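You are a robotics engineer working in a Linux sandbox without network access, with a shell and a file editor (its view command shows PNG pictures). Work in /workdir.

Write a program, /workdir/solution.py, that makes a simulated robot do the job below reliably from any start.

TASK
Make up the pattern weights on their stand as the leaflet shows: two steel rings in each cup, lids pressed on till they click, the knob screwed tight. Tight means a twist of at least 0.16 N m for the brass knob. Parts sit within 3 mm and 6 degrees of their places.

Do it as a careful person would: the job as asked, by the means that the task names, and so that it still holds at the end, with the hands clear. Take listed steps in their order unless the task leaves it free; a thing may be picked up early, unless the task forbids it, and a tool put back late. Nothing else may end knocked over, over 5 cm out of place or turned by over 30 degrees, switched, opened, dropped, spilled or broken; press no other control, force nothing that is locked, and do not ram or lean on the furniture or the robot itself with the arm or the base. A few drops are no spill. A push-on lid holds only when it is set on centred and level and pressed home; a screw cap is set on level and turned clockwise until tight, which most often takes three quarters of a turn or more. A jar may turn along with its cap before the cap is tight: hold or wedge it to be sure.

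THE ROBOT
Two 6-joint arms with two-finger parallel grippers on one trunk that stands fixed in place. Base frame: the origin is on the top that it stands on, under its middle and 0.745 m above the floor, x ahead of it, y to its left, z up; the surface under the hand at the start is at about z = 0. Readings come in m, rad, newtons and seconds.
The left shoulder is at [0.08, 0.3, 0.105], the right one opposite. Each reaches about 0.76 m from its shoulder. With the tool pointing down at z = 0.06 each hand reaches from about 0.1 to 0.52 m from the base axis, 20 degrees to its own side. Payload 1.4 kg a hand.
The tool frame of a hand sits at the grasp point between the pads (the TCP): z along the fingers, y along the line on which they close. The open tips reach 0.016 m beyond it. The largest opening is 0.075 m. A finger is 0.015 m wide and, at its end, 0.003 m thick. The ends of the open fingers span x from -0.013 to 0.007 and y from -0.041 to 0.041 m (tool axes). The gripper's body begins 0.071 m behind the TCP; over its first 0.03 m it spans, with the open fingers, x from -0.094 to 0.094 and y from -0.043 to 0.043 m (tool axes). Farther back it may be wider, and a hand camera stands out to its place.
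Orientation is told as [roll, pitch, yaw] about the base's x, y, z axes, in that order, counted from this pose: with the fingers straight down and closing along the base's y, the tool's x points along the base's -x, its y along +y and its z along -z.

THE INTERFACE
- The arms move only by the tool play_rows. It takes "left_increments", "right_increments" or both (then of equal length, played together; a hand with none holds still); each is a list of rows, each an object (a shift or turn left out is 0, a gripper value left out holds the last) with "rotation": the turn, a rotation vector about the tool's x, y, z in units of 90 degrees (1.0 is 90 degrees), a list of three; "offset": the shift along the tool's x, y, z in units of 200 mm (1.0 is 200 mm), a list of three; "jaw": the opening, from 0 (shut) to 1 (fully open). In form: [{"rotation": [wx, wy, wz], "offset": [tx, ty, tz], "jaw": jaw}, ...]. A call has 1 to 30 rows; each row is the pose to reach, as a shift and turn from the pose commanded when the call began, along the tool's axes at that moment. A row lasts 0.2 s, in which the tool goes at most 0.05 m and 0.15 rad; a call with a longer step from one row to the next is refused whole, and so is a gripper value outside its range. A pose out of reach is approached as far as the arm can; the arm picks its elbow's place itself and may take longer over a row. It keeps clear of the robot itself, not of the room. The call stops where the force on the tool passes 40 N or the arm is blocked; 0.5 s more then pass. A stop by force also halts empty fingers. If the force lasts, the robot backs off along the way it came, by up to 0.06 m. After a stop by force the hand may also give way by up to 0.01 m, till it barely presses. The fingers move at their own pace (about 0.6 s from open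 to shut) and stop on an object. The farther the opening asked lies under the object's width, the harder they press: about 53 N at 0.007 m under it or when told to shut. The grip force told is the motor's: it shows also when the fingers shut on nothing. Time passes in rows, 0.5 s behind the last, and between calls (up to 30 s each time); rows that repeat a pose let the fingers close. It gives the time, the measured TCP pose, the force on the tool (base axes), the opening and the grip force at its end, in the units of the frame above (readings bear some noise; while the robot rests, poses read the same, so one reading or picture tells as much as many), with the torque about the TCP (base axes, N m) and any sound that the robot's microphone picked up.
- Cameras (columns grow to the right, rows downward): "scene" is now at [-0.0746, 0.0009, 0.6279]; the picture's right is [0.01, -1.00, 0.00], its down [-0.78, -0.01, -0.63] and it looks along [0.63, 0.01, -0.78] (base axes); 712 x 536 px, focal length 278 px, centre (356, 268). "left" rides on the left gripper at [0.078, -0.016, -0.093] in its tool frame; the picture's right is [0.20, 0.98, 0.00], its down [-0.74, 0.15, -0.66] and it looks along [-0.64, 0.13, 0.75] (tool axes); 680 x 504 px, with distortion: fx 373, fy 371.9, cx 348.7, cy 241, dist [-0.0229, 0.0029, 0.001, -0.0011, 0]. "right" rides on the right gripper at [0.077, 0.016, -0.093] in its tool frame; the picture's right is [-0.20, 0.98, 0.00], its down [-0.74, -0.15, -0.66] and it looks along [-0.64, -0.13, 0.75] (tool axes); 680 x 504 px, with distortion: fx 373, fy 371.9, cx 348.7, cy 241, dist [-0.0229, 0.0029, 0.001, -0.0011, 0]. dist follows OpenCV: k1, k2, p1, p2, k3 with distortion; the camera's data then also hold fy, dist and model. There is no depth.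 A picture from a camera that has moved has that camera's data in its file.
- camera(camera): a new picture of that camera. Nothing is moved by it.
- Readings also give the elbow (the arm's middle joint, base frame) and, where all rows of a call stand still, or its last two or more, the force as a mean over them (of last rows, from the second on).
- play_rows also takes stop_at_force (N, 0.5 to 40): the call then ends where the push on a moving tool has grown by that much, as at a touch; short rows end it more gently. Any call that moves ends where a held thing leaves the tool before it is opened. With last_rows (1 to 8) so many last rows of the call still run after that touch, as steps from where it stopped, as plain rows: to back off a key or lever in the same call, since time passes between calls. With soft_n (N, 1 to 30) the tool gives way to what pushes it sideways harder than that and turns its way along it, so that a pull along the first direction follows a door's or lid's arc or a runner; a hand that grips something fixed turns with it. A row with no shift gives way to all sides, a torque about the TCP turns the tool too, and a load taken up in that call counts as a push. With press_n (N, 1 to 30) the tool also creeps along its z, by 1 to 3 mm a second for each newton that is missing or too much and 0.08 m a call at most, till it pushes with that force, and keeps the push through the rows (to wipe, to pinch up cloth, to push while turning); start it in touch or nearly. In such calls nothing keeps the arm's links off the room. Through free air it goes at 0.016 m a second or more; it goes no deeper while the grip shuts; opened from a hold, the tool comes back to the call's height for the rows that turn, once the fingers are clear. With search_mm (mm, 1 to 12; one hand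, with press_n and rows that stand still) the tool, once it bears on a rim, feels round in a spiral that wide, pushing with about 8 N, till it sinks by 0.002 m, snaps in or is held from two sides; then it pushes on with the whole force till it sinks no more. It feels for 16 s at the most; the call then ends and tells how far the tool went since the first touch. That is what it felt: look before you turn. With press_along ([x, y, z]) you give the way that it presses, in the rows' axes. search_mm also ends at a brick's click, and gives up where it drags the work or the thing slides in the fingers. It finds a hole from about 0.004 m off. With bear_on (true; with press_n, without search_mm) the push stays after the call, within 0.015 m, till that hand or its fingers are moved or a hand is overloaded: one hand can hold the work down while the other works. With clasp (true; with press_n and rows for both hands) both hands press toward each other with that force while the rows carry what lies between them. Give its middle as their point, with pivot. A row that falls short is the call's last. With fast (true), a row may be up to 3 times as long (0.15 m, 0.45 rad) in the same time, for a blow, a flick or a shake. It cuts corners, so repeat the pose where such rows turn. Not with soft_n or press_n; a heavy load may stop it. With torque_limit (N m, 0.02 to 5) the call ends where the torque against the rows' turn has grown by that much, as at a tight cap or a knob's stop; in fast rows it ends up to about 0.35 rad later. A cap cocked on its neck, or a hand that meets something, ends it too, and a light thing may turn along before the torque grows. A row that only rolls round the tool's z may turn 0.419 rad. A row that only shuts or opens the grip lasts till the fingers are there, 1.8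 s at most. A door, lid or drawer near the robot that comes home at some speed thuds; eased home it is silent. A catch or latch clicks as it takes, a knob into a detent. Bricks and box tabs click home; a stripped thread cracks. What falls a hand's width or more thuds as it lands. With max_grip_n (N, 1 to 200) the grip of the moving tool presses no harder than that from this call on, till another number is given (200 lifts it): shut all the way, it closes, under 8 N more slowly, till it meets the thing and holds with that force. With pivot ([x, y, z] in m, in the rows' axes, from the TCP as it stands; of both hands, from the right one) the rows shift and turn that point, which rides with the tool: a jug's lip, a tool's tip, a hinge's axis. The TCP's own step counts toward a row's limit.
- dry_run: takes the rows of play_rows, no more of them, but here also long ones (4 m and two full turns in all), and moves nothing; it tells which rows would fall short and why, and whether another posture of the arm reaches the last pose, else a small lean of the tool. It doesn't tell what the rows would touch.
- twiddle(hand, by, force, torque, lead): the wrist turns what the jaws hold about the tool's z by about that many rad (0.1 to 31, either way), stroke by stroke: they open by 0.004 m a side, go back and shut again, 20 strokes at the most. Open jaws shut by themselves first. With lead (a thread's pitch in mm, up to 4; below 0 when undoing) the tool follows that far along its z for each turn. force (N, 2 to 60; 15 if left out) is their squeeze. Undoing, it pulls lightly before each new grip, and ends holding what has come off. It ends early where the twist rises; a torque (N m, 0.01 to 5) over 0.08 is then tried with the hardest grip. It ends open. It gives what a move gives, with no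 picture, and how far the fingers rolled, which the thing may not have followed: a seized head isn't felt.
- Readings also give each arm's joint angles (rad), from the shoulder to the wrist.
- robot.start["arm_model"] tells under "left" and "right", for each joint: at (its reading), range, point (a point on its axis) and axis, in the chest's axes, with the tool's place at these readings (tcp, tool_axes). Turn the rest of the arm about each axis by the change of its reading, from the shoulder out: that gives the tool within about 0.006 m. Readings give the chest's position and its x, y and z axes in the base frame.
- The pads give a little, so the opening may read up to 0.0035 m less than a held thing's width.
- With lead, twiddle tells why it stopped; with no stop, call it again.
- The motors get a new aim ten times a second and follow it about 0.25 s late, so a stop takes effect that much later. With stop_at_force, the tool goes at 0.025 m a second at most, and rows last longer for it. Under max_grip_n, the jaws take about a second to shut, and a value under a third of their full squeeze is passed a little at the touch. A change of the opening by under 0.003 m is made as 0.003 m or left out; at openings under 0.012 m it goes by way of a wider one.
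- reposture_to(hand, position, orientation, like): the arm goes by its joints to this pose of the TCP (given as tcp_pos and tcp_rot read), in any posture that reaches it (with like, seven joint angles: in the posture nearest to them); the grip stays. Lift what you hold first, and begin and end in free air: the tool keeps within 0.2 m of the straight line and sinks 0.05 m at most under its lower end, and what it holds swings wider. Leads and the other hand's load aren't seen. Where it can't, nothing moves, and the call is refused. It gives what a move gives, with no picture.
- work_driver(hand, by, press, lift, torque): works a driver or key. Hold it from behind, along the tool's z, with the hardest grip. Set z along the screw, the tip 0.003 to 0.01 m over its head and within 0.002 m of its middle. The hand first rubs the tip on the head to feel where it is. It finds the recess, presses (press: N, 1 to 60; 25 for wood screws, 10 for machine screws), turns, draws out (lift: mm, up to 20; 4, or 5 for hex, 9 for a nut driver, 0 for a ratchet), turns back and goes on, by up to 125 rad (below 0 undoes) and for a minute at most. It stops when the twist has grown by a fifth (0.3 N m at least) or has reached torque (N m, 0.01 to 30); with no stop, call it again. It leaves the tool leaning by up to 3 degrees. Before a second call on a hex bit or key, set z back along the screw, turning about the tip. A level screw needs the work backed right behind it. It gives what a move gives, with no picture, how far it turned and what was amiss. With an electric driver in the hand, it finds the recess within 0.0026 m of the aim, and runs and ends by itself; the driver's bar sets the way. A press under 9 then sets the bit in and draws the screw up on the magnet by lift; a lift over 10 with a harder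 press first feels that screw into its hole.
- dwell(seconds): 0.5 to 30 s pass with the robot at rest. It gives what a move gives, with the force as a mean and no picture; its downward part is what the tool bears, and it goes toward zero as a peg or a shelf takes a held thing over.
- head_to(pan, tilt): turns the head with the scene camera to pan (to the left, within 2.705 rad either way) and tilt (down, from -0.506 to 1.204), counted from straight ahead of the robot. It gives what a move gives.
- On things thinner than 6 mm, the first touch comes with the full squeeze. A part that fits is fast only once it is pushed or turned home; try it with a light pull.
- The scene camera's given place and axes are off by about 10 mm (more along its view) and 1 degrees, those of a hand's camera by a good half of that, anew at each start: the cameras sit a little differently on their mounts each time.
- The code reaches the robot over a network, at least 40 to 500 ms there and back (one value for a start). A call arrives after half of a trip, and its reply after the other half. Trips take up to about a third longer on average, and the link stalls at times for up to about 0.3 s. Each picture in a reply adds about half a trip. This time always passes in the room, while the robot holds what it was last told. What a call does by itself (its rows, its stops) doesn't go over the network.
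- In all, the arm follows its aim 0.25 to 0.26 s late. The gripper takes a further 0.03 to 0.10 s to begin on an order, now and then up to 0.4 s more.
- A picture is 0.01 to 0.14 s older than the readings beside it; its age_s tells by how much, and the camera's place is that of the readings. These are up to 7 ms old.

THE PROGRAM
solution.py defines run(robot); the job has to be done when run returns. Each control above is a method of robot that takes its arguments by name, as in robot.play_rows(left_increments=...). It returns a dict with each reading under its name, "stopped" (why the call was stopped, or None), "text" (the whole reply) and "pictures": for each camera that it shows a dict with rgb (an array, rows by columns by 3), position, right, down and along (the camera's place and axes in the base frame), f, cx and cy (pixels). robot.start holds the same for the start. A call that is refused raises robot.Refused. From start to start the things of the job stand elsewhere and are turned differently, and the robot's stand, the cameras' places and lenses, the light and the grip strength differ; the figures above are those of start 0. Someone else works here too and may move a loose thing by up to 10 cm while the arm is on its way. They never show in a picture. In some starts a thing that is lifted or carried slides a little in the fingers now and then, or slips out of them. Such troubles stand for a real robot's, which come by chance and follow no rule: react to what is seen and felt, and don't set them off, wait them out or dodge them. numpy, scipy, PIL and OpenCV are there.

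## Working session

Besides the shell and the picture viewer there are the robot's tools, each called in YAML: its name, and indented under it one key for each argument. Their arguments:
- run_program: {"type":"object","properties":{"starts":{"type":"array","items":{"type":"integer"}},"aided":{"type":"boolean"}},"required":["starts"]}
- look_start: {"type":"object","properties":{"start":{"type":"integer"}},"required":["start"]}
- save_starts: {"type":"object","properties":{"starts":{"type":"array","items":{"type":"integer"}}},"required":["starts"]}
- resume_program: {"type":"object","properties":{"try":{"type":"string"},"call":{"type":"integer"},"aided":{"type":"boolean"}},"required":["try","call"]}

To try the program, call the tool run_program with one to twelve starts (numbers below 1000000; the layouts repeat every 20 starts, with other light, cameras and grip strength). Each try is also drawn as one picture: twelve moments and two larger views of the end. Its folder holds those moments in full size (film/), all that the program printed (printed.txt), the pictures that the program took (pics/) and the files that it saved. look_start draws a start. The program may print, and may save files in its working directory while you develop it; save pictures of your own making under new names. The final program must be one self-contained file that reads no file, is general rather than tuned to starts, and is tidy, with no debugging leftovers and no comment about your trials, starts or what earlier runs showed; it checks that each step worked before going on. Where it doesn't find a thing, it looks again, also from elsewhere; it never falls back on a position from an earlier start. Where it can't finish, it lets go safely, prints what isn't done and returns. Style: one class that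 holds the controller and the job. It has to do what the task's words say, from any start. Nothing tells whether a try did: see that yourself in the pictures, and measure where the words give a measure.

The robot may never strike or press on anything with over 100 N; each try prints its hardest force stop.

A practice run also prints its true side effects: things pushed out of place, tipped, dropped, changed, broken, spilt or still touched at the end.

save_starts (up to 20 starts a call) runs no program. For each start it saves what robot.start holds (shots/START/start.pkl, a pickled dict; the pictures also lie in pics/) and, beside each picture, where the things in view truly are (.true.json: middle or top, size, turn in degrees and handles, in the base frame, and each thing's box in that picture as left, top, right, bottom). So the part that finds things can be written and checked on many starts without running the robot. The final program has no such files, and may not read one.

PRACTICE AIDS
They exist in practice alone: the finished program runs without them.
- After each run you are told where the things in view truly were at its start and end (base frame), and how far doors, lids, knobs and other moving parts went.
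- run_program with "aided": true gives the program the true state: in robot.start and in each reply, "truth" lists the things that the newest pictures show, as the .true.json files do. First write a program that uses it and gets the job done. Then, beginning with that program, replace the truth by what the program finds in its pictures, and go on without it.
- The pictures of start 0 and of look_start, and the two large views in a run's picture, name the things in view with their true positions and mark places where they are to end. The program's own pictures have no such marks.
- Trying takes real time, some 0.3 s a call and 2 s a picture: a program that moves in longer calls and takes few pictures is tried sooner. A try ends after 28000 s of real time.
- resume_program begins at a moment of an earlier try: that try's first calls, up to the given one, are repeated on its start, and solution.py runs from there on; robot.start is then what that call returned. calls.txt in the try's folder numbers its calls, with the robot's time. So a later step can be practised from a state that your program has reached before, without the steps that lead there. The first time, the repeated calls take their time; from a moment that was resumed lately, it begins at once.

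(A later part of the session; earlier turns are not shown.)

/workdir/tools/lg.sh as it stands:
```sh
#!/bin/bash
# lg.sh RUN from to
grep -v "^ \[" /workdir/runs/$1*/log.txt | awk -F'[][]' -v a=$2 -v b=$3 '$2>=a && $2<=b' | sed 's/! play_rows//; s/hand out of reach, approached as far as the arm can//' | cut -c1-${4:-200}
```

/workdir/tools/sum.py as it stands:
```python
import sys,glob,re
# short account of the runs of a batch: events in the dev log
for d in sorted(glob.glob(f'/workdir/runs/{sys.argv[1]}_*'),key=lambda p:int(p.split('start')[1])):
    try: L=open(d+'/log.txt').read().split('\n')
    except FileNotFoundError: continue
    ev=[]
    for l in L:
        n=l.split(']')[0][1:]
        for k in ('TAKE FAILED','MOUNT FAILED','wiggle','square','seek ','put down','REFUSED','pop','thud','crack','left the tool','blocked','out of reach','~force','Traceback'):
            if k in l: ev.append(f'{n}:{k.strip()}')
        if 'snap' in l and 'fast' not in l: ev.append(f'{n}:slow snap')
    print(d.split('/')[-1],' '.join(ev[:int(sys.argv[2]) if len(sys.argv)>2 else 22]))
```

run_program:
  starts: [160,161,162,163,164,165,166,167,168,169]
  aided: true

```text
start 160: the program ran to its end; ended at 1664 s after 619 calls; force stops 0; side effects: none; picture: runs/066_start160/film.png
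truly, at the start (base frame, m): weight stand middle [0.395, 0.078, 0.083], turned -102.0 degrees; weight cup middle [0.3, 0.301, 0.018], turned -101.0 degrees; steel ring middle [0.324, -0.131, 0.009], turned -91.0 degrees; steel ring middle [0.419, -0.133, 0.009], turned -91.0 degrees; weight cup middle [0.333, 0.482, 0.018], turned -101.0 degrees; steel ring middle [0.323, -0.203, 0.009], turned -91.0 degrees; steel ring middle [0.418, -0.205, 0.009], turned -91.0 degrees; weight cup middle [0.316, 0.391, 0.018], turned -101.0 degrees; steel ring middle [0.322, -0.275, 0.009], turned -91.0 degrees; steel ring middle [0.417, -0.277, 0.009], turned -91.0 degrees; ring pincushion middle [0.415, -0.346, 0.018], turned -91.0 degrees; weight lid middle [0.415, 0.373, 0.012], turned -101.0 degrees; weight lid middle [0.398, 0.282, 0.012], turned -101.0 degrees; weight lid middle [0.431, 0.463, 0.012], turned -101.0 degrees; brass knob middle [0.32, -0.344, 0.015], turned -91.0 degrees; ring tray middle [0.372, -0.237, 0.007], turned -91.0 degrees
truly, at the end (base frame, m): weight stand middle [0.395, 0.078, 0.083], turned -102.0 degrees; weight cup middle [0.395, 0.078, 0.037], turned -163.0 degrees; weight cup middle [0.396, 0.079, 0.072], turned -163.0 degrees; weight cup middle [0.395, 0.078, 0.106], turned -164.0 degrees; ring pincushion middle [0.395, 0.079, 0.14], turned -35.0 degrees; weight lid middle [0.395, 0.078, 0.052], turned -163.0 degrees; weight lid middle [0.396, 0.079, 0.086], turned -103.0 degrees; weight lid middle [0.395, 0.078, 0.121], turned -164.0 degrees; brass knob middle [0.395, 0.078, 0.165], turned -29.0 degrees; cup tray middle [0.365, 0.382, 0.007], turned -101.0 degrees; ring tray middle [0.372, -0.237, 0.007], turned -91.0 degrees

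start 161: the program ran to its end; ended at 1568 s after 560 calls; force stops 0; side effects: none; picture: runs/066_start161/film.png
truly, at the start (base frame, m): weight stand middle [0.356, -0.032, 0.083], turned -82.0 degrees; weight cup middle [0.345, 0.164, 0.018], turned -77.0 degrees; steel ring middle [0.325, -0.211, 0.009], turned -85.0 degrees; steel ring middle [0.42, -0.204, 0.009], turned -85.0 degrees; weight cup middle [0.304, 0.344, 0.018], turned -77.0 degrees; steel ring middle [0.331, -0.283, 0.009], turned -85.0 degrees; steel ring middle [0.426, -0.275, 0.009], turned -85.0 degrees; weight cup middle [0.324, 0.254, 0.018], turned -77.0 degrees; steel ring middle [0.337, -0.355, 0.009], turned -85.0 degrees; steel ring middle [0.431, -0.347, 0.009], turned -85.0 degrees; ring pincushion middle [0.437, -0.416, 0.018], turned -85.0 degrees; weight lid middle [0.422, 0.276, 0.012], turned -77.0 degrees; weight lid middle [0.442, 0.187, 0.012], turned -77.0 degrees; weight lid middle [0.401, 0.366, 0.012], turned -77.0 degrees; brass knob middle [0.342, -0.423, 0.015], turned -85.0 degrees; cup tray middle [0.373, 0.265, 0.007], turned -77.0 degrees
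truly, at the end (base frame, m): weight stand middle [0.356, -0.032, 0.083], turned -82.0 degrees; weight cup middle [0.356, -0.032, 0.037], turned -83.0 degrees; weight cup middle [0.356, -0.031, 0.072], turned -83.0 degrees; weight cup middle [0.356, -0.032, 0.106], turned -144.0 degrees; ring pincushion middle [0.356, -0.031, 0.14], turned -26.0 degrees; weight lid middle [0.356, -0.032, 0.052], turned -143.0 degrees; weight lid middle [0.356, -0.031, 0.086], turned -143.0 degrees; weight lid middle [0.356, -0.032, 0.121], turned -143.0 degrees; brass knob middle [0.356, -0.032, 0.165], turned -22.0 degrees; ring tray middle [0.384, -0.312, 0.007], turned -85.0 degrees; cup tray middle [0.373, 0.265, 0.007], turned -77.0 degrees

start 162: the program ran to its end; ended at 1739 s after 595 calls; force stops 0; side effects: none; picture: runs/066_start162/film.png
truly, at the start (base frame, m): weight stand middle [0.324, 0.078, 0.083], turned -85.0 degrees; weight cup middle [0.236, 0.266, 0.018], turned -91.0 degrees; steel ring middle [0.295, -0.104, 0.009], turned -103.0 degrees; steel ring middle [0.388, -0.125, 0.009], turned -103.0 degrees; steel ring middle [0.279, -0.174, 0.009], turned -103.0 degrees; steel ring middle [0.372, -0.195, 0.009], turned -103.0 degrees; weight cup middle [0.238, 0.358, 0.018], turned -91.0 degrees; steel ring middle [0.263, -0.244, 0.009], turned -103.0 degrees; steel ring middle [0.356, -0.265, 0.009], turned -103.0 degrees; ring pincushion middle [0.34, -0.333, 0.018], turned -103.0 degrees; weight lid middle [0.338, 0.356, 0.012], turned -91.0 degrees; weight lid middle [0.336, 0.264, 0.012], turned -91.0 degrees; weight lid middle [0.34, 0.448, 0.012], turned -91.0 degrees; brass knob middle [0.248, -0.312, 0.015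], turned -103.0 degrees; ring tray middle [0.32, -0.217, 0.007], turned -103.0 degrees; cup tray middle [0.288, 0.357, 0.007], turned -91.0 degrees
truly, at the end (base frame, m): weight stand middle [0.324, 0.078, 0.083], turned -85.0 degrees; weight cup middle [0.324, 0.078, 0.037], turned 154.0 degrees; weight cup middle [0.324, 0.078, 0.072], turned 154.0 degrees; weight cup middle [0.324, 0.078, 0.106], turned 155.0 degrees; ring pincushion middle [0.324, 0.078, 0.14], turned -40.0 degrees; weight lid middle [0.324, 0.078, 0.052], turned 154.0 degrees; weight lid middle [0.324, 0.078, 0.086], turned -146.0 degrees; weight lid middle [0.324, 0.078, 0.121], turned 155.0 degrees; brass knob middle [0.324, 0.078, 0.165], turned -8.0 degrees; cup tray middle [0.288, 0.357, 0.007], turned -91.0 degrees; ring tray middle [0.321, -0.217, 0.007], turned -103.0 degrees

start 163: the program ran to its end; ended at 1090 s after 381 calls; force stops 1, the hardest at 43 N; side effects: none; picture: runs/066_start163/film.png
truly, at the start (base frame, m): weight stand middle [0.288, -0.018, 0.083], turned -95.0 degrees; weight cup middle [0.26, 0.169, 0.018], turned -91.0 degrees; steel ring middle [0.263, -0.229, 0.009], turned -86.0 degrees; steel ring middle [0.357, -0.222, 0.009], turned -86.0 degrees; weight cup middle [0.264, 0.353, 0.018], turned -91.0 degrees; steel ring middle [0.268, -0.301, 0.009], turned -86.0 degrees; steel ring middle [0.363, -0.293, 0.009], turned -86.0 degrees; weight cup middle [0.262, 0.261, 0.018], turned -91.0 degrees; steel ring middle [0.274, -0.372, 0.009], turned -86.0 degrees; steel ring middle [0.368, -0.365, 0.009], turned -86.0 degrees; ring pincushion middle [0.374, -0.434, 0.018], turned -86.0 degrees; weight lid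 middle [0.362, 0.258, 0.012], turned -91.0 degrees; weight lid middle [0.36, 0.166, 0.012], turned -91.0 degrees; weight lid middle [0.364, 0.35, 0.012], turned -91.0 degrees; ring tray middle [0.32, -0.33, 0.007], turned -86.0 degrees; cup tray middle [0.312, 0.26, 0.007], turned -91.0 degrees
truly, at the end (base frame, m): weight stand middle [0.196, -0.055, 0.083], turned -99.0 degrees; weight cup middle [0.196, -0.055, 0.037], turned -158.0 degrees; steel ring middle [0.263, -0.229, 0.009], turned -86.0 degrees; steel ring middle [0.196, -0.054, 0.04], turned -40.0 degrees; weight cup middle [0.264, 0.353, 0.018], turned -91.0 degrees; steel ring middle [0.268, -0.3, 0.009], turned -86.0 degrees; steel ring middle [0.363, -0.293, 0.009], turned -86.0 degrees; weight cup middle [0.262, 0.261, 0.018], turned -91.0 degrees; steel ring middle [0.368, -0.365, 0.009], turned -86.0 degrees; ring pincushion middle [0.374, -0.434, 0.018], turned -86.0 degrees; weight lid middle [0.374, 0.253, 0.012], turned -90.0 degrees; weight lid middle [0.36, 0.166, 0.012], turned -91.0 degrees; weight lid middle [0.364, 0.35, 0.012], turned -91.0 degrees; brass knob middle [0.279, -0.441, 0.015], turned -86.0 degrees; ring tray middle [0.321, -0.33, 0.007], turned -86.0 degrees; cup tray middle [0.312, 0.26, 0.007], turned -91.0 degrees
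Not done: white lid, wooden cup, ring, ring, wooden lid, purple cup, ring, ring, purple lid, pincushion, knob (the white lid would not go onto the rod).

start 164: the program ran to its end; ended at 1674 s after 576 calls; force stops 0; side effects: none; picture: runs/066_start164/film.png
truly, at the start (base frame, m): weight stand middle [0.359, 0.072, 0.083], turned -91.0 degrees; weight cup middle [0.279, 0.299, 0.018], turned -105.0 degrees; steel ring middle [0.29, -0.105, 0.009], turned -88.0 degrees; steel ring middle [0.385, -0.102, 0.009], turned -88.0 degrees; weight cup middle [0.326, 0.477, 0.018], turned -105.0 degrees; steel ring middle [0.293, -0.177, 0.009], turned -88.0 degrees; steel ring middle [0.388, -0.174, 0.009], turned -88.0 degrees; weight cup middle [0.302, 0.388, 0.018], turned -105.0 degrees; steel ring middle [0.295, -0.249, 0.009], turned -88.0 degrees; steel ring middle [0.39, -0.246, 0.009], turned -88.0 degrees; ring pincushion middle [0.393, -0.315, 0.018], turned -88.0 degrees; weight lid middle [0.399, 0.363, 0.012], turned -105.0 degrees; weight lid middle [0.376, 0.274, 0.012], turned -105.0 degrees; weight lid middle [0.423, 0.452, 0.012], turned -105.0 degrees; brass knob middle [0.298, -0.318, 0.015], turned -88.0 degrees; cup tray middle [0.351, 0.375, 0.007], turned -105.0 degrees
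truly, at the end (base frame, m): weight stand middle [0.359, 0.072, 0.083], turned -91.0 degrees; weight cup middle [0.358, 0.072, 0.037], turned 151.0 degrees; weight cup middle [0.36, 0.072, 0.072], turned 150.0 degrees; weight cup middle [0.359, 0.072, 0.106], turned 149.0 degrees; ring pincushion middle [0.36, 0.072, 0.14], turned -29.0 degrees; weight lid middle [0.358, 0.072, 0.052], turned 152.0 degrees; weight lid middle [0.36, 0.072, 0.086], turned -149.0 degrees; weight lid middle [0.359, 0.072, 0.121], turned 149.0 degrees; brass knob middle [0.359, 0.072, 0.165], turned -16.0 degrees; cup tray middle [0.351, 0.375, 0.007], turned -105.0 degrees; ring tray middle [0.344, -0.208, 0.007], turned -88.0 degrees

start 165: the program ran to its end; ended at 1660 s after 599 calls; force stops 0; side effects: none; picture: runs/066_start165/film.png
truly, at the start (base frame, m): weight stand middle [0.387, 0.086, 0.083], turned -78.0 degrees; weight cup middle [0.294, 0.295, 0.018], turned -82.0 degrees; steel ring middle [0.282, -0.138, 0.009], turned -80.0 degrees; steel ring middle [0.375, -0.121, 0.009], turned -80.0 degrees; steel ring middle [0.295, -0.209, 0.009], turned -80.0 degrees; steel ring middle [0.388, -0.191, 0.009], turned -80.0 degrees; weight cup middle [0.282, 0.386, 0.018], turned -82.0 degrees; steel ring middle [0.308, -0.279, 0.009], turned -80.0 degrees; steel ring middle [0.401, -0.262, 0.009], turned -80.0 degrees; ring pincushion middle [0.414, -0.33, 0.018], turned -80.0 degrees; weight lid middle [0.381, 0.4, 0.012], turned -82.0 degrees; weight lid middle [0.393, 0.308, 0.012], turned -82.0 degrees; weight lid middle [0.368, 0.491, 0.012], turned -82.0 degrees; brass knob middle [0.32, -0.347, 0.015], turned -80.0 degrees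; ring tray middle [0.35, -0.232, 0.007], turned -80.0 degrees; cup tray middle [0.331, 0.393, 0.007], turned -82.0 degrees
truly, at the end (base frame, m): weight stand middle [0.387, 0.086, 0.083], turned -78.0 degrees; weight cup middle [0.387, 0.086, 0.037], turned -77.0 degrees; weight cup middle [0.387, 0.086, 0.072], turned 163.0 degrees; weight cup middle [0.387, 0.086, 0.106], turned 164.0 degrees; ring pincushion middle [0.387, 0.085, 0.14], turned -24.0 degrees; weight lid middle [0.387, 0.086, 0.052], turned -137.0 degrees; weight lid middle [0.387, 0.086, 0.086], turned -137.0 degrees; weight lid middle [0.387, 0.086, 0.121], turned -136.0 degrees; brass knob middle [0.387, 0.086, 0.165], turned -22.0 degrees; cup tray middle [0.331, 0.393, 0.007], turned -82.0 degrees; ring tray middle [0.35, -0.232, 0.007], turned -80.0 degrees

start 166: the program ran to its end; ended at 1593 s after 571 calls; force stops 0; side effects: none; picture: runs/066_start166/film.png
truly, at the start (base frame, m): weight stand middle [0.248, -0.024, 0.083], turned -94.0 degrees; weight cup middle [0.198, 0.165, 0.018], turned -94.0 degrees; steel ring middle [0.234, -0.193, 0.009], turned -99.0 degrees; steel ring middle [0.328, -0.209, 0.009], turned -99.0 degrees; weight cup middle [0.212, 0.349, 0.018], turned -94.0 degrees; steel ring middle [0.223, -0.264, 0.009], turned -99.0 degrees; steel ring middle [0.317, -0.28, 0.009], turned -99.0 degrees; weight cup middle [0.205, 0.257, 0.018], turned -94.0 degrees; steel ring middle [0.211, -0.335, 0.009], turned -99.0 degrees; steel ring middle [0.305, -0.351, 0.009], turned -99.0 degrees; ring pincushion middle [0.294, -0.419, 0.018], turned -99.0 degrees; weight lid middle [0.305, 0.249, 0.012], turned -94.0 degrees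; weight lid middle [0.298, 0.158, 0.012], turned -94.0 degrees; weight lid middle [0.312, 0.341, 0.012], turned -94.0 degrees; ring tray middle [0.267, -0.305, 0.007], turned -99.0 degrees; cup tray middle [0.255, 0.253, 0.007], turned -94.0 degrees
truly, at the end (base frame, m): weight stand middle [0.248, -0.024, 0.083], turned -94.0 degrees; weight cup middle [0.248, -0.025, 0.037], turned -154.0 degrees; weight cup middle [0.248, -0.024, 0.072], turned -94.0 degrees; weight cup middle [0.248, -0.024, 0.106], turned 146.0 degrees; ring pincushion middle [0.248, -0.024, 0.14], turned -17.0 degrees; weight lid middle [0.248, -0.025, 0.052], turned -154.0 degrees; weight lid middle [0.248, -0.024, 0.086], turned -154.0 degrees; weight lid middle [0.248, -0.024, 0.121], turned -154.0 degrees; brass knob middle [0.248, -0.024, 0.165], turned 39.0 degrees; ring tray middle [0.267, -0.305, 0.007], turned -99.0 degrees; cup tray middle [0.255, 0.253, 0.007], turned -94.0 degrees

start 167: the program ran to its end; ended at 1698 s after 622 calls; force stops 0; side effects: none; picture: runs/066_start167/film.png
truly, at the start (base frame, m): weight stand middle [0.36, -0.006, 0.083], turned -84.0 degrees; weight cup middle [0.289, 0.191, 0.018], turned -93.0 degrees; steel ring middle [0.3, -0.196, 0.009], turned -89.0 degrees; steel ring middle [0.395, -0.194, 0.009], turned -89.0 degrees; weight cup middle [0.299, 0.375, 0.018], turned -93.0 degrees; steel ring middle [0.301, -0.268, 0.009], turned -89.0 degrees; steel ring middle [0.396, -0.266, 0.009], turned -89.0 degrees; weight cup middle [0.294, 0.283, 0.018], turned -93.0 degrees; steel ring middle [0.303, -0.34, 0.009], turned -89.0 degrees; steel ring middle [0.398, -0.338, 0.009], turned -89.0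 degrees; ring pincushion middle [0.399, -0.407, 0.018], turned -89.0 degrees; weight lid middle [0.394, 0.277, 0.012], turned -93.0 degrees; weight lid middle [0.389, 0.185, 0.012], turned -93.0 degrees; weight lid middle [0.399, 0.369, 0.012], turned -93.0 degrees; brass knob middle [0.304, -0.409, 0.015], turned -89.0 degrees; cup tray middle [0.344, 0.28, 0.007], turned -93.0 degrees
truly, at the end (base frame, m): weight stand middle [0.359, -0.006, 0.083], turned -84.0 degrees; weight cup middle [0.359, -0.006, 0.037], turned -143.0 degrees; weight cup middle [0.359, -0.006, 0.072], turned 157.0 degrees; weight cup middle [0.359, -0.006, 0.106], turned -84.0 degrees; ring pincushion middle [0.359, -0.006, 0.14], turned -28.0 degrees; weight lid middle [0.359, -0.006, 0.052], turned -143.0 degrees; weight lid middle [0.359, -0.006, 0.086], turned -144.0 degrees; weight lid middle [0.359, -0.006, 0.121], turned -144.0 degrees; brass knob middle [0.359, -0.006, 0.165], turned -28.0 degrees; cup tray middle [0.344, 0.28, 0.007], turned -93.0 degrees; ring tray middle [0.352, -0.3, 0.007], turned -89.0 degrees

start 168: the program ran to its end; ended at 1586 s after 583 calls; force stops 0; side effects: none; picture: runs/066_start168/film.png
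truly, at the start (base frame, m): weight stand middle [0.388, 0.019, 0.083], turned -105.0 degrees; weight cup middle [0.343, 0.237, 0.018], turned -79.0 degrees; steel ring middle [0.298, -0.173, 0.009], turned -92.0 degrees; steel ring middle [0.393, -0.176, 0.009], turned -92.0 degrees; weight cup middle [0.307, 0.417, 0.018], turned -79.0 degrees; steel ring middle [0.295, -0.244, 0.009], turned -92.0 degrees; steel ring middle [0.39, -0.248, 0.009], turned -92.0 degrees; weight cup middle [0.325, 0.327, 0.018], turned -79.0 degrees; steel ring middle [0.292, -0.316, 0.009], turned -92.0 degrees; steel ring middle [0.387, -0.32, 0.009], turned -92.0 degrees; ring pincushion middle [0.385, -0.389, 0.018], turned -92.0 degrees; weight lid middle [0.423, 0.347, 0.012], turned -79.0 degrees; weight lid middle [0.441, 0.256, 0.012], turned -79.0 degrees; weight lid middle [0.405, 0.437, 0.012], turned -79.0 degrees; brass knob middle [0.29, -0.385, 0.015], turned -92.0 degrees; cup tray middle [0.374, 0.337, 0.007], turned -79.0 degrees
truly, at the end (base frame, m): weight stand middle [0.388, 0.019, 0.083], turned -105.0 degrees; weight cup middle [0.388, 0.019, 0.037], turned -104.0 degrees; weight cup middle [0.388, 0.019, 0.072], turned -104.0 degrees; weight cup middle [0.388, 0.019, 0.106], turned -105.0 degrees; ring pincushion middle [0.388, 0.019, 0.14], turned -23.0 degrees; weight lid middle [0.388, 0.019, 0.052], turned -104.0 degrees; weight lid middle [0.388, 0.019, 0.086], turned -104.0 degrees; weight lid middle [0.388, 0.019, 0.121], turned -105.0 degrees; brass knob middle [0.388, 0.019, 0.165], turned -19.0 degrees; cup tray middle [0.374, 0.337, 0.007], turned -79.0 degrees; ring tray middle [0.344, -0.279, 0.007], turned -92.0 degrees

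start 169: the program ran to its end; ended at 1666 s after 594 calls; force stops 0; side effects: none; picture: runs/066_start169/film.png
truly, at the start (base frame, m): weight stand middle [0.34, -0.034, 0.083], turned -97.0 degrees; weight cup middle [0.272, 0.156, 0.018], turned -75.0 degrees; steel ring middle [0.264, -0.208, 0.009], turned -102.0 degrees; steel ring middle [0.357, -0.228, 0.009], turned -102.0 degrees; weight cup middle [0.224, 0.334, 0.018], turned -75.0 degrees; steel ring middle [0.25, -0.279, 0.009], turned -102.0 degrees; steel ring middle [0.343, -0.298, 0.009], turned -102.0 degrees; weight cup middle [0.248, 0.245, 0.018], turned -75.0 degrees; steel ring middle [0.235, -0.349, 0.009], turned -102.0 degrees; steel ring middle [0.328, -0.369, 0.009], turned -102.0 degrees; ring pincushion middle [0.314, -0.436, 0.018], turned -102.0 degrees; weight lid middle [0.345, 0.271, 0.012], turned -75.0 degrees; weight lid middle [0.369, 0.182, 0.012], turned -75.0 degrees; weight lid middle [0.321, 0.36, 0.012], turned -75.0 degrees; cup tray middle [0.296, 0.258, 0.007], turned -75.0 degrees; ring tray middle [0.292, -0.321, 0.007], turned -102.0 degrees
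truly, at the end (base frame, m): weight stand middle [0.34, -0.035, 0.083], turned -98.0 degrees; weight cup middle [0.34, -0.034, 0.037], turned -158.0 degrees; weight cup middle [0.34, -0.034, 0.072], turned 141.0 degrees; weight cup middle [0.34, -0.035, 0.106], turned -158.0 degrees; ring pincushion middle [0.339, -0.034, 0.14], turned -31.0 degrees; weight lid middle [0.34, -0.034, 0.052], turned -158.0 degrees; weight lid middle [0.34, -0.034, 0.086], turned -159.0 degrees; weight lid middle [0.34, -0.035, 0.121], turned -158.0 degrees; brass knob middle [0.34, -0.035, 0.165], turned 6.0 degrees; ring tray middle [0.293, -0.32, 0.007], turned -102.0 degrees; cup tray middle [0.296, 0.258, 0.007], turned -75.0 degrees
```

```bash
cd /workdir; python3 tools/sum.py 066 40 | cut -c1-420; tools/lg.sh 066_start163 44 400 210 | grep -v -E "  map|settle" | head -150
```

```text
066_start160 166:wiggle 451:wiggle
066_start161 
066_start162 
066_start163 67:~force 68:~force 84:wiggle 181:out of reach 182:out of reach 188:MOUNT FAILED 193:blocked 199:out of reach 199:MOUNT FAILED 204:blocked 204:out of reach 211:MOUNT FAILED 219:put down 238:out of reach 239:out of reach 242:out of reach 242:MOUNT FAILED 258:out of reach 259:out of reach 262:out of reach 262:MOUNT FAILED 264:blocked 268:blocked 268:out of reach 281:out of reach 282:out of reach 285:out of
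066_start164 572:out of reach
066_start165 210:wiggle 255:TAKE FAILED 258:seek
066_start166 
066_start167 51:seek
066_start168 307:wiggle
066_start169 230:left the tool 230:MOUNT FAILED 233:seek
[47] sight right 1 deg [ 0.1  0.1  0.2 -1.7 -0.7 -4.2] mm [-5.7 -1.7  3.3] jit [ 0.  -0.  -0.2 -1.6  1.3  0. ]
[50] checkpoint calibrated 142.7
[50]    fetch white cup left [259.8 169.9   5. ] 0.85 -1
[54]   hover white cup q 0.99 [ 0.6 -0.7  0. ] blend [ 0.4 -0.6  0.1]
[59]   hover white cup q 0.87 [-0.  -0.9  1.1] blend [ 0.6 -0.7  0.7]
[59]   placed [259.6 168.7   6.3] minus true [-0.4 -0.3]
[60]   grip lag (fwd,left,up) [-1.3  0.  -1.5] tip z 20.8 [0.1, -0.9, 1.1]
[65]    {} stopped in row 28 (left hand): the force on the tool passed its limit at 43 N (the readings are from after the stop); the commanded pose is now the measured one []
[65]   ~play right 28 from [-84.2 -27.6 168.8 113.1 158.6   2. ] to [211.6 -56.8 211.5 115.9 238.6 103.9] off [-18.1  -1.8   0.1  19.4  21.3  11.8]
[66]   ~play left 21 from [120.7 -19.1 183.   62.8 157.8  -0.2] to [120.7 -19.7 187.1  59.3 157.8  -0.2] off [ 16.9  -3.5   0.2  13.1 -40.4  -6.3]
[67]   ~play left 20 from [120.7 -19.7 187.1  59.3 157.8  -0.2] to [120.7 -19.7 187.1  59.3 157.8  -0.2] off [ 14.5  -2.8   1.1   8.4 -34.2  -7.4]
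[68]   ~play left 20 from [120.7 -19.7 187.1  59.3 157.8  -0.2] to [120.7 -19.7 187.1  59.3 157.8  -0.2] off [ 12.2  -1.8  -0.    5.5 -29.1  -7.9]
[70]   view left q 0.98/99 0.87/150 d [-103.1   -5.    11.3] stand [4.  2.3 1.5] tilt 14.5
[70]   view right q 0.57/100 0.92/85 d [-94.7 -11.5   9. ] stand [-4.4 -0.2 -1.9] tilt 14.4
[70]   aim [-102.9   -6.1   11.1] bias [ 4.3 -0.9  1.4] in_hand [18.9 -0.3 26.7] true [('stand', 196, -55, 83, -99.0, 0)] [('stand', 196, -55, 83, -99.0, 0)]
[71]   ~play left 23 from [120.5 -21.7 190.1  55.6 157.6  -0.3] to [119.3 -35.4 211.6  30.2 156.7  -1.1] off [-4.   1.   1.3  0.1 16.8  3.1]
[72]   ~play left 20 from [119.3 -35.4 211.6  30.2 156.7  -1.1] to [119.3 -35.4 211.6  30.2 156.7  -1.1] off [-2.1  1.   0.3  0.2  8.3  1. ]
[75]   view left q 0.91/100 0.87/79 d [17.2  6.5  8.3] stand [-4.1 -0.9  4.2] tilt 0.8
[75]   view right q 0.90/60 0.88/89 d [13.3  3.4  8.7] stand [-0.8  0.1  0.9] tilt 1.0
[75]   aim [17.4  5.8  8.5] bias [-2.3 -3.2  4.4] in_hand [19.3 -0.4 26.5] true [('stand', 196, -55, 83, -99.0, 0)] [('cup', 213, -49, 187, -155.0, 1)]
[80]   view left q 0.94/100 0.75/75 d [ 1.9  1.4 13.6] stand [-3.  -2.2  3.7] tilt 0.3
[80]   view right q 0.75/64 0.96/89 d [-2.4 -3.6 12.9] stand [0.1 0.5 1.5] tilt 0.4
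[80]   aim [ 2.9 -0.5 13.2] bias [-2.9 -3.5  4.6] in_hand [19.4 -0.4 26.1] true [('stand', 196, -55, 83, -99.0, 0)] [('cup', 198, -56, 192, -158.0, 1)]
[83]   lower True lag [-0.2  0.3 -0.5] tip z 176.2 [0.6, -0.6, 0.6]
[84]   lower True lag [ 0.2 -0.4  8.1] tip z 172.0 [-0.4, 3.0, 4.0]
[84]    wiggle -13.641280642968962
[86]   lower True lag [ 0.  -1.2  0.6] tip z 46.9 [-0.8, -0.3, 0.9]
[94]   inspect q 0.63/144 [-3.1 -2.4 -0.6] yaw 2.7 tilt 1.8 [('stand', 196, -55, 83, -99.0, 0)] [('stand', 196, -55, 83, -99.0, 0), ('cup', 196, -55, 37, -158.0, 0)]
[97]   inspect q 0.94/156 [-2.6 -2.5  1. ] yaw 0.7 tilt 0.8 [('stand', 196, -55, 83, -99.0, 0)] [('stand', 196, -55, 83, -99.0, 0), ('cup', 196, -55, 37, -158.0, 0)]
[97] checkpoint white cup 281.2
[97]    fetch ring right [ 275.1 -374.9    5. ] 0.7 -37
[102]   hover ring q 0.82 [-0.8  1.1  0.8] blend [-0.2  0.5 -0.2]
[106]   hover ring q 0.85 [ 1.  -0.5  0.1] blend [0.5 0.  0.3]
[106]   placed [ 274.6 -373.9    5.5] minus true [ 0.6 -1.9]
[107]   grip lag (fwd,left,up) [0.  0.6 0.7] tip z 6.2 [-0.3, -0.4, 2.1]
[115]   view right q 0.90/105 0.84/148 d [4.5 2.8 7.6] stand [-3.4 -1.3  2.8] tilt 0.6
[115]   view left q 0.67/33 0.93/164 d [5.1 1.9 8.2] stand [-4.6 -2.3  3.3] tilt 0.6
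[115]   aim [4.3 2.5 8.1] bias [-3.6 -2.6  3.3] in_hand [ 6.7  0.5 16.2] true [('stand', 196, -55, 83, -99.0, 0)] [('ring', 200, -52, 177, 14.0, 1)]
[119]   view right q 0.91/105 0.90/151 d [-0.  -0.2 11.7] stand [-3.6 -0.3  2.3] tilt 0.2
[119]   view left q 0.74/34 0.94/163 d [ 0.4 -0.1 12.3] stand [-4.4 -2.6  3. ] tilt 0.2
[119]   aim [ 0.2 -0.  12. ] bias [-3.8 -2.1  3.1] in_hand [ 6.5  0.5 16.4] true [('stand', 196, -55, 83, -99.0, 0)] [('ring', 196, -55, 181, 14.0, 2)]
[120]   lower True lag [-0.2 -0.1 -1.1] tip z 158.0 [0.3, 1.1, 0.3]
[121]   lower True lag [-0.5 -0.2 -0.1] tip z 146.0 [0.9, 0.4, -0.6]
[122]   lower True lag [0.8 0.4 1. ] tip z 82.9 [-0.3, -1.1, 0.0]
[129]   inspect q 0.99/156 [-4.6 -0.1  0.6] yaw 1.2 tilt 1.2 [('stand', 196, -55, 83, -99.0, 0)] [('stand', 196, -55, 83, -99.0, 0), ('ring', 196, -55, 32, 14.0, 0), ('cup', 196, -55, 37, -158.0, 0)]
[129]   inspect q 0.56/18 [-3.8  0.1  0.7] yaw 0.0 tilt 0.4 [('stand', 196, -55, 83, -99.0, 0)] [('stand', 196, -55, 83, -99.0, 0), ('ring', 196, -55, 32, 14.0, 0), ('cup', 196, -55, 37, -158.0, 0)]
[129] checkpoint ring 364.1
[129]    fetch ring right [ 357.7 -223.6    5. ] 0.7 14
[133]   hover ring q 0.69 [-0.3  0.9  0.5] blend [-0.   0.8  0. ]
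[137]   hover ring q 0.85 [ 0.2 -0.1  0.5] blend [ 0.3 -0.   0.4]
[137]   placed [ 357.2 -222.8    5.7] minus true [ 0.2 -0.8]
[138]   grip lag (fwd,left,up) [0.1 0.5 0.2] tip z 5.9 [-0.6, 0.4, 0.4]
[146]   view right q 0.92/106 0.84/144 d [6.5 2.6 8. ] stand [-3.2 -1.2  2.9] tilt 1.0
[146]   view left q 0.62/32 0.93/161 d [6.6 2.2 8.9] stand [-4.7 -2.8  2.6] tilt 1.0
[146]   aim [6.3 2.1 8.6] bias [-3.9 -3.   3.3] in_hand [ 6.6  0.5 16. ] true [('stand', 196, -55, 83, -99.0, 0)] [('ring', 202, -52, 178, -41.0, 1)]
[151]   view right q 0.92/106 0.88/144 d [ 1.5  0.1 12.3] stand [-3.9 -0.7  2.4] tilt 0.5
[151]   view left q 0.71/34 0.92/162 d [ 1.3  0.5 13.2] stand [-4.5 -3.   2.5] tilt 0.5
[151]   aim [ 1.5 -0.  12.7] bias [-4.5 -2.3  3.3] in_hand [ 6.4  0.6 16.2] true [('stand', 196, -55, 83, -99.0, 0)] [('ring', 197, -55, 182, -40.0, 1)]
[154]   lower True lag [-0.1 -0.2 -0.5] tip z 158.6 [0.5, 1.5, 0.0]
[155]   lower True lag [-0.1 -0.3 -0.7] tip z 145.4 [-0.4, 0.4, 0.0]
[156]   lower True lag [ 0.4  0.3 -0.3] tip z 82.7 [-0.9, 0.1, 0.0]
[163]   inspect q 0.98/158 [-4.2 -0.1  0.3] yaw 1.5 tilt 1.2 [('stand', 196, -55, 83, -99.0, 0)] [('ring', 196, -55, 32, 14.0, 0), ('cup', 196, -55, 37, -158.0, 0), ('ring', 196, -54, 40, -40.0, 0)]
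[163]   inspect q 0.42/26 [-1.5 -0.1  3. ] yaw -0.4 tilt 0.3 [('stand', 196, -55, 83, -99.0, 0)] [('ring', 196, -55, 32, 14.0, 0), ('cup', 196, -55, 37, -158.0, 0), ('ring', 196, -54, 40, -40.0, 0)]
[165]   inspect q 0.99/157 [-4.2 -0.   0.8] yaw 1.1 tilt 1.3 [('stand', 196, -55, 83, -99.0, 0)] [('ring', 196, -55, 32, 14.0, 0), ('cup', 196, -55, 37, -158.0, 0), ('ring', 196, -54, 40, -40.0, 0)]
[165]   inspect q 0.33/40 [-2.7  0.5  7.8] yaw -0.2 tilt 0.2 [('stand', 196, -55, 83, -99.0, 0)] [('ring', 196, -55, 32, 14.0, 0), ('cup', 196, -55, 37, -158.0, 0), ('ring', 196, -54, 40, -40.0, 0)]
[168]   inspect q 0.92/155 [-0.2 -0.7  0.4] yaw 0.8 tilt 1.1 [('stand', 196, -55, 83, -99.0, 0)] [('ring', 196, -55, 32, 14.0, 0), ('cup', 196, -55, 37, -158.0, 0), ('ring', 196, -54, 40, -40.0, 0)]
[168]   inspect q 1.00/19 [ 0.2 -0.2  0.4] yaw 0.5 tilt 0.5 [('stand', 196, -55, 83, -99.0, 0)] [('ring', 196, -55, 32, 14.0, 0), ('cup', 196, -55, 37, -158.0, 0), ('ring', 196, -54, 40, -40.0, 0)]
[168] checkpoint ring 468.5
[168]    fetch white lid left [362.4 259.3   5. ] 0.62 -2
[172]   hover white lid q 1.00 [0.8 0.2 0.3] blend [0.7 0.2 0.3]
[176]   hover white lid q 0.98 [0.7 0.3 0.1] blend [0.3 0.2 0.2]
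[176]   placed [362.9 259.6   5.8] minus true [0.9 1.6]
[177]   grip lag (fwd,left,up) [-3.1  0.2 -1.4] tip z 9.3 [0.2, 0.7, 0.2]
[181]    {} None ['right : row 16 (row 16: the arm would meet the other arm; short by 0.006 m and 0.017 rad)', 'the right forearm leant on something, up to 7 N']
[181]   ~play right 28 from [-84.2 -27.6 168.8 113.1 158.6   2. ] to [211.6 -56.8 211.5 115.9 238.6 103.9] off [-126.1   11.3  -17.    -2.2  -33.7  -43.5]
[182]    {} None ['left : row 3 (row 3: the arm would meet the other arm; short by 0.003 m and 0.035 rad)', 'the right forearm leant on something, up to 7 N']
[184]   view left q 0.78/167 0.81/125 d [ 0.9  0.1 16.2] stand [-3.7 -1.9  2. ] tilt 1.7
[184]   view right q 0.85/48 0.00/0 d [198.1 -60.2  15.8] stand [-200.2   54.2    0. ] tilt 1.7
[184]   aim [-0.1  1.8 17.1] bias [-1.8 -2.5  2.1] in_hand [ 7.6 -0.9 21.1] true [('stand', 196, -55, 83, -99.0, 0)] [('lid', 198, -57, 186, -157.0, 3)]
[185]    {} None ['the left forearm leant on something, up to 6 N']
[188]   lower True lag [-0.8  0.8 11.5] tip z 174.1 [-2.0, 0.8, 6.3]
[188]    MOUNT FAILED -1.1919048903573484 0.0547 [('stand', 196, -55, 83, -99.0, 0), ('ring', 196, -55, 32, 14.0, 0), ('cup', 196, -55, 37, -158.0, 0), ('ring', 196, -54, 40, -40.0, 0), ('lid', 198, -58, 172, -
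[193]    {} stopped in row 19 (right hand): the arm was blocked; the commanded pose is now the measured one ['the right forearm leant on something, up to 18 N']
[193]   ~play right 28 from [-84.2 -27.6 168.8 113.1 158.6   2. ] to [211.6 -56.8 211.5 115.9 238.6 103.9] off [-116.2   10.5  -16.8    0.1  -30.5  -38.4]
[194]    {} None ['the left forearm leant on something, up to 5 N']
[198]   view left q 0.80/168 0.77/128 d [-1.5  3.  12.5] stand [-3.7 -2.   2.7] tilt 1.4
[198]   view right q 0.86/94 0.82/17 d [-5.  -5.1 13.3] stand [ 0.  -0.   0.2] tilt 1.1
[198]   aim [-0.3  0.5 11.3] bias [-3.8  1.1  4.4] in_hand [ 7.7 -1.  21.3] true [('stand', 196, -55, 83, -99.0, 0)] [('lid', 196, -55, 183, -157.0, 1)]
[199]    {'stop_at_force': 10} None ['left : row 1 (row 1: the arm would meet the other arm; short by 0.007 m and 0.017 rad)']
[199]   ~play left 4 from [121.6  -3.6 167.5  82.3 158.9   1.2] to [121.7  -4.7 173.5  77.3 159.    1.1] off [-1.  -0.4 -7.1  5.9 -1.8  0.9]
[199]   lower False lag [ 0.   0.9 20.2] tip z 185.3 [-0.7, 1.3, -0.3]
[199]    MOUNT FAILED -1.1919048903573484 0.0547 [('stand', 196, -55, 83, -99.0, 0), ('ring', 196, -55, 32, 14.0, 0), ('cup', 196, -55, 37, -158.0, 0), ('ring', 196, -54, 40, -40.0, 0), ('lid', 196, -55, 183, -
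[204]    {} stopped in row 18 (right hand): the arm was blocked (forearm on the other arm); the commanded pose is now the measured one ['right : row 18 (row 18: the arm would meet the other arm; short by 0.013 
[204]   ~play right 28 from [-84.2 -27.6 168.8 113.1 158.6   2. ] to [211.6 -56.8 211.5 115.9 238.6 103.9] off [-124.4   11.3  -17.2   -1.7  -34.4  -43.3]
[205]    {} None ['the left forearm leant on something, up to 6 N']
[209]   view left q 0.76/170 0.83/127 d [ 1.3 -0.6 11.7] stand [-4.4 -2.9  2.6] tilt 0.6
[209]   view right q 0.89/71 0.00/0 d [199.1 -62.5  11.6] stand [-200.2   54.2    0. ] tilt 0.7
[209]   aim [ 1.1 -0.1 11.8] bias [-2.8 -3.2  2.6] in_hand [ 7.7 -1.2 21.3] true [('stand', 196, -55, 83, -99.0, 0)] [('lid', 199, -59, 181, -158.0, 2)]
[211]   lower True lag [-0.8  0.7 10.7] tip z 174.0 [-0.1, 0.9, 5.1]
[211]    MOUNT FAILED -1.1919048903573484 0.0547 [('stand', 196, -55, 83, -99.0, 0), ('ring', 196, -55, 32, 14.0, 0), ('cup', 196, -55, 37, -158.0, 0), ('ring', 196, -54, 40, -40.0, 0), ('lid', 197, -59, 171, -
[219]    put down [362.9 259.6   5.8] [ 1.5 -1.5  1.7]
[221]    fetch white lid left [364.4 258.1   7.4] 0.62 -2
[225]   hover white lid q 1.00 [ 2.9 -0.9 -2.3] blend [ 0.7 -1.   0.1]
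[230]   hover white lid q 0.97 [ 2.9  1.  -1.9] blend [-0.1  0.6 -0.2]
[230]   placed [365.7 257.4   6.9] minus true [-0.3  0.4]
[234]   grip lag (fwd,left,up) [-1.4 -0.6 -0.9] tip z 11.0 [-0.3, 1.0, 0.2]
[238]    {} None ['right : row 17 (row 17: the arm would meet the other arm; short by 0.024 m and 0.07 rad)', 'the right forearm leant on something, up to 7 N']
[238]   ~play right 28 from [-84.2 -27.6 168.8 113.1 158.6   2. ] to [211.6 -56.8 211.5 115.9 238.6 103.9] off [-125.3   11.3  -16.9   -1.5  -33.7  -42.7]
[239]    {} None ['left : row 2 (row 2: the arm would meet the other arm; short by 0.006 m and 0.0 rad)', 'the right forearm leant on something, up to 6 N']
[241]   view left q 0.78/165 0.82/130 d [ 0.9  2.6 19.7] stand [-3.3 -2.   1.9] tilt 0.4
[241]   view right q 0.85/39 0.00/0 d [199.  -57.2  19. ] stand [-200.2   54.2    0. ] tilt 0.4
[241]   aim [-0.3  4.5 20.7] bias [-1.8 -2.4  2.1] in_hand [ 6.1 -1.  20. ] true [('stand', 196, -55, 83, -99.0, 0)] [('lid', 198, -55, 189, -158.0, 1)]
[242]    {} None ['left : row 2 (row 2: the arm would meet the other arm; short by 0.007 m and 0.0 rad)', 'the left forearm leant on something, up to 5 N']
[242]    MOUNT FAILED None 0.0547 [('stand', 196, -55, 83, -99.0, 0), ('cup', 196, -55, 37, -158.0, 0), ('ring', 196, -54, 40, -40.0, 0), ('lid', 198, -55, 189, -158.0, 1)]
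[243]    {} None ['the right forearm leant on something, up to 5 N']
[258]    {} None ['right : row 17 (row 17: the arm would meet the other arm; short by 0.019 m and 0.07 rad)', 'the right forearm leant on something, up to 9 N']
[258]   ~play right 29 from [-84.3 -27.6 168.8 113.1 158.5   2. ] to [215.7 -56.9 211.2 119.  239.9 107.6] off [-129.4   11.2  -17.6   -3.1  -33.7  -44.5]
[259]    {} None ['left : row 1 (row 1: the arm would meet the other arm; short by 0.004 m and 0.0 rad)', 'the right forearm leant on something, up to 7 N']
[259]   ~play left 21 from [122.7   3.1 153.3  94.1 158.8   3.2] to [122.7   2.2 157.9  90.4 158.8   3.2] off [ 0.7  0.2 -4.   6.4 -0.4 -0.2]
[261]   view left q 0.76/166 0.85/153 d [-11.    3.2  17.8] stand [1.8 0.2 2.3] tilt 2.0
[261]   view right q 0.00/0 0.00/0 d [   0.    0. -165.] stand [-194.7   56.8    0. ] tilt 0.0
[261]   aim [-11.2   3.9  18.2] bias [3.4 0.2 2.6] in_hand [ 6.1 -0.9 20.1] true [('stand', 196, -55, 83, -99.0, 0)] [('lid', 187, -56, 187, -158.0, 3)]
[262]    {} None ['left : row 2 (row 2: the arm would meet the other arm; short by 0.01 m and 0.017 rad)', 'the left forearm leant on something, up to 7 N']
[262]   ~play left 21 from [122.8   2.1 155.1  95.  158.2   2.8] to [121.    1.3 158.9  89.5 157.9   1.9] off [ 2.5  1.1 -5.1  7.3  0.4  1.2]
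[262]    MOUNT FAILED None 0.0547 [('stand', 196, -55, 83, -99.0, 0), ('cup', 196, -55, 37, -158.0, 0), ('ring', 196, -54, 40, -40.0, 0), ('lid', 187, -56, 187, -158.0, 3)]
[263]    {} None ['the left forearm leant on something, up to 7 N']
[264]    {} stopped in row 3 (right hand): the arm was blocked; the commanded pose is now the measured one ['the left forearm leant on something, up to 14 N']
[264]   ~play left 30 from [119.6   1.8 153.9  97.3 158.3   3. ] to [-90. -27. 168. 113. 157.   0.] off [209.2  27.8 -13.1 -15.8   1.3   3.1]
[268]    {} stopped in row 19 (right hand): the arm was blocked (forearm on the other arm); the commanded pose is now the measured one ['right : row 18 (row 18: the arm would meet the other arm; short by 0.015 
[268]   ~play right 29 from [-84.7 -27.3 168.7 113.3 157.7   1.9] to [195.5 -44.2 205.9 128.5 195.1  99.9] off [-110.5    6.7  -15.    -5.3  -14.7  -38. ]
[281]    {} None ['right : row 17 (row 17: the arm would meet the other arm; short by 0.018 m and 0.07 rad)', 'the right forearm leant on something, up to 8 N']
[281]   ~play right 29 from [-84.3 -27.6 168.8 113.1 158.5   2. ] to [215.8 -56.9 211.1 119.3 240.  108. ] off [-130.7   12.   -17.6   -3.2  -34.9  -45.3]
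[282]    {} None ['left : row 2 (row 2: the arm would meet the other arm; short by 0.004 m and 0.0 rad)', 'the right forearm leant on something, up to 7 N']
[284]   view left q 0.83/165 0.80/122 d [-5.5 -0.8 23.6] stand [2.2 1.8 1.9] tilt 0.4
[284]   view right q 0.00/0 0.00/0 d [   0.    0. -165.] stand [-194.8   57.4    0. ] tilt 0.0
[284]   aim [-6.1  0.3 24.1] bias [4.  1.1 2.4] in_hand [ 6.1 -1.1 20.2] true [('stand', 196, -55, 83, -99.0, 0)] [('lid', 192, -59, 193, -158.0, 1)]
[285]    {} None ['left : row 1 (row 1: the arm would meet the other arm; short by 0.003 m and 0.0 rad)', 'the left forearm leant on something, up to 5 N']
[285]    MOUNT FAILED None 0.0547 [('stand', 196, -55, 83, -99.0, 0), ('cup', 196, -55, 37, -158.0, 0), ('ring', 196, -54, 40, -40.0, 0), ('lid', 192, -59, 193, -158.0, 1)]
[286]    {} None ['the left forearm leant on something, up to 5 N']
[293]    put down [365.7 257.4   6.9] [-0.5 -1.1 -2.1]
[295]    fetch white lid left [365.2 256.3   4.8] 0.62 -1
[298]   hover white lid q 0.99 [ 4.2 -0.4  0.2] blend [ 2.9 -0.5  1.1]
[302]   hover white lid q 0.98 [ 1.4 -0.5 -0.4] blend [ 0.3 -0.6  0.1]
[302]   placed [368.4 255.4   6.2] minus true [0.4 0.4]
[303]   grip lag (fwd,left,up) [-1.1  0.5 -1.1] tip z 10.1 [1.0, -0.6, 0.3]
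[307]    {} None ['right : row 17 (row 17: the arm would meet the other arm; short by 0.02 m and 0.07 rad)', 'the right forearm leant on something, up to 7 N']
[307]   ~play right 29 from [-84.3 -27.6 168.8 113.1 158.5   2. ] to [215.8 -56.9 211.1 119.3 240.  108. ] off [-130.5   12.   -18.    -1.8  -34.7  -44.9]
[308]    {} None ['the left forearm leant on something, up to 7 N']
[311]   view left q 0.80/167 0.82/152 d [-3.5 -0.1  6.8] stand [1.1 1.3 3. ] tilt 0.4
[311]   view right q 0.96/45 0.00/0 d [193.9 -60.3   7.2] stand [-194.8   57.4    0. ] tilt 0.4
```

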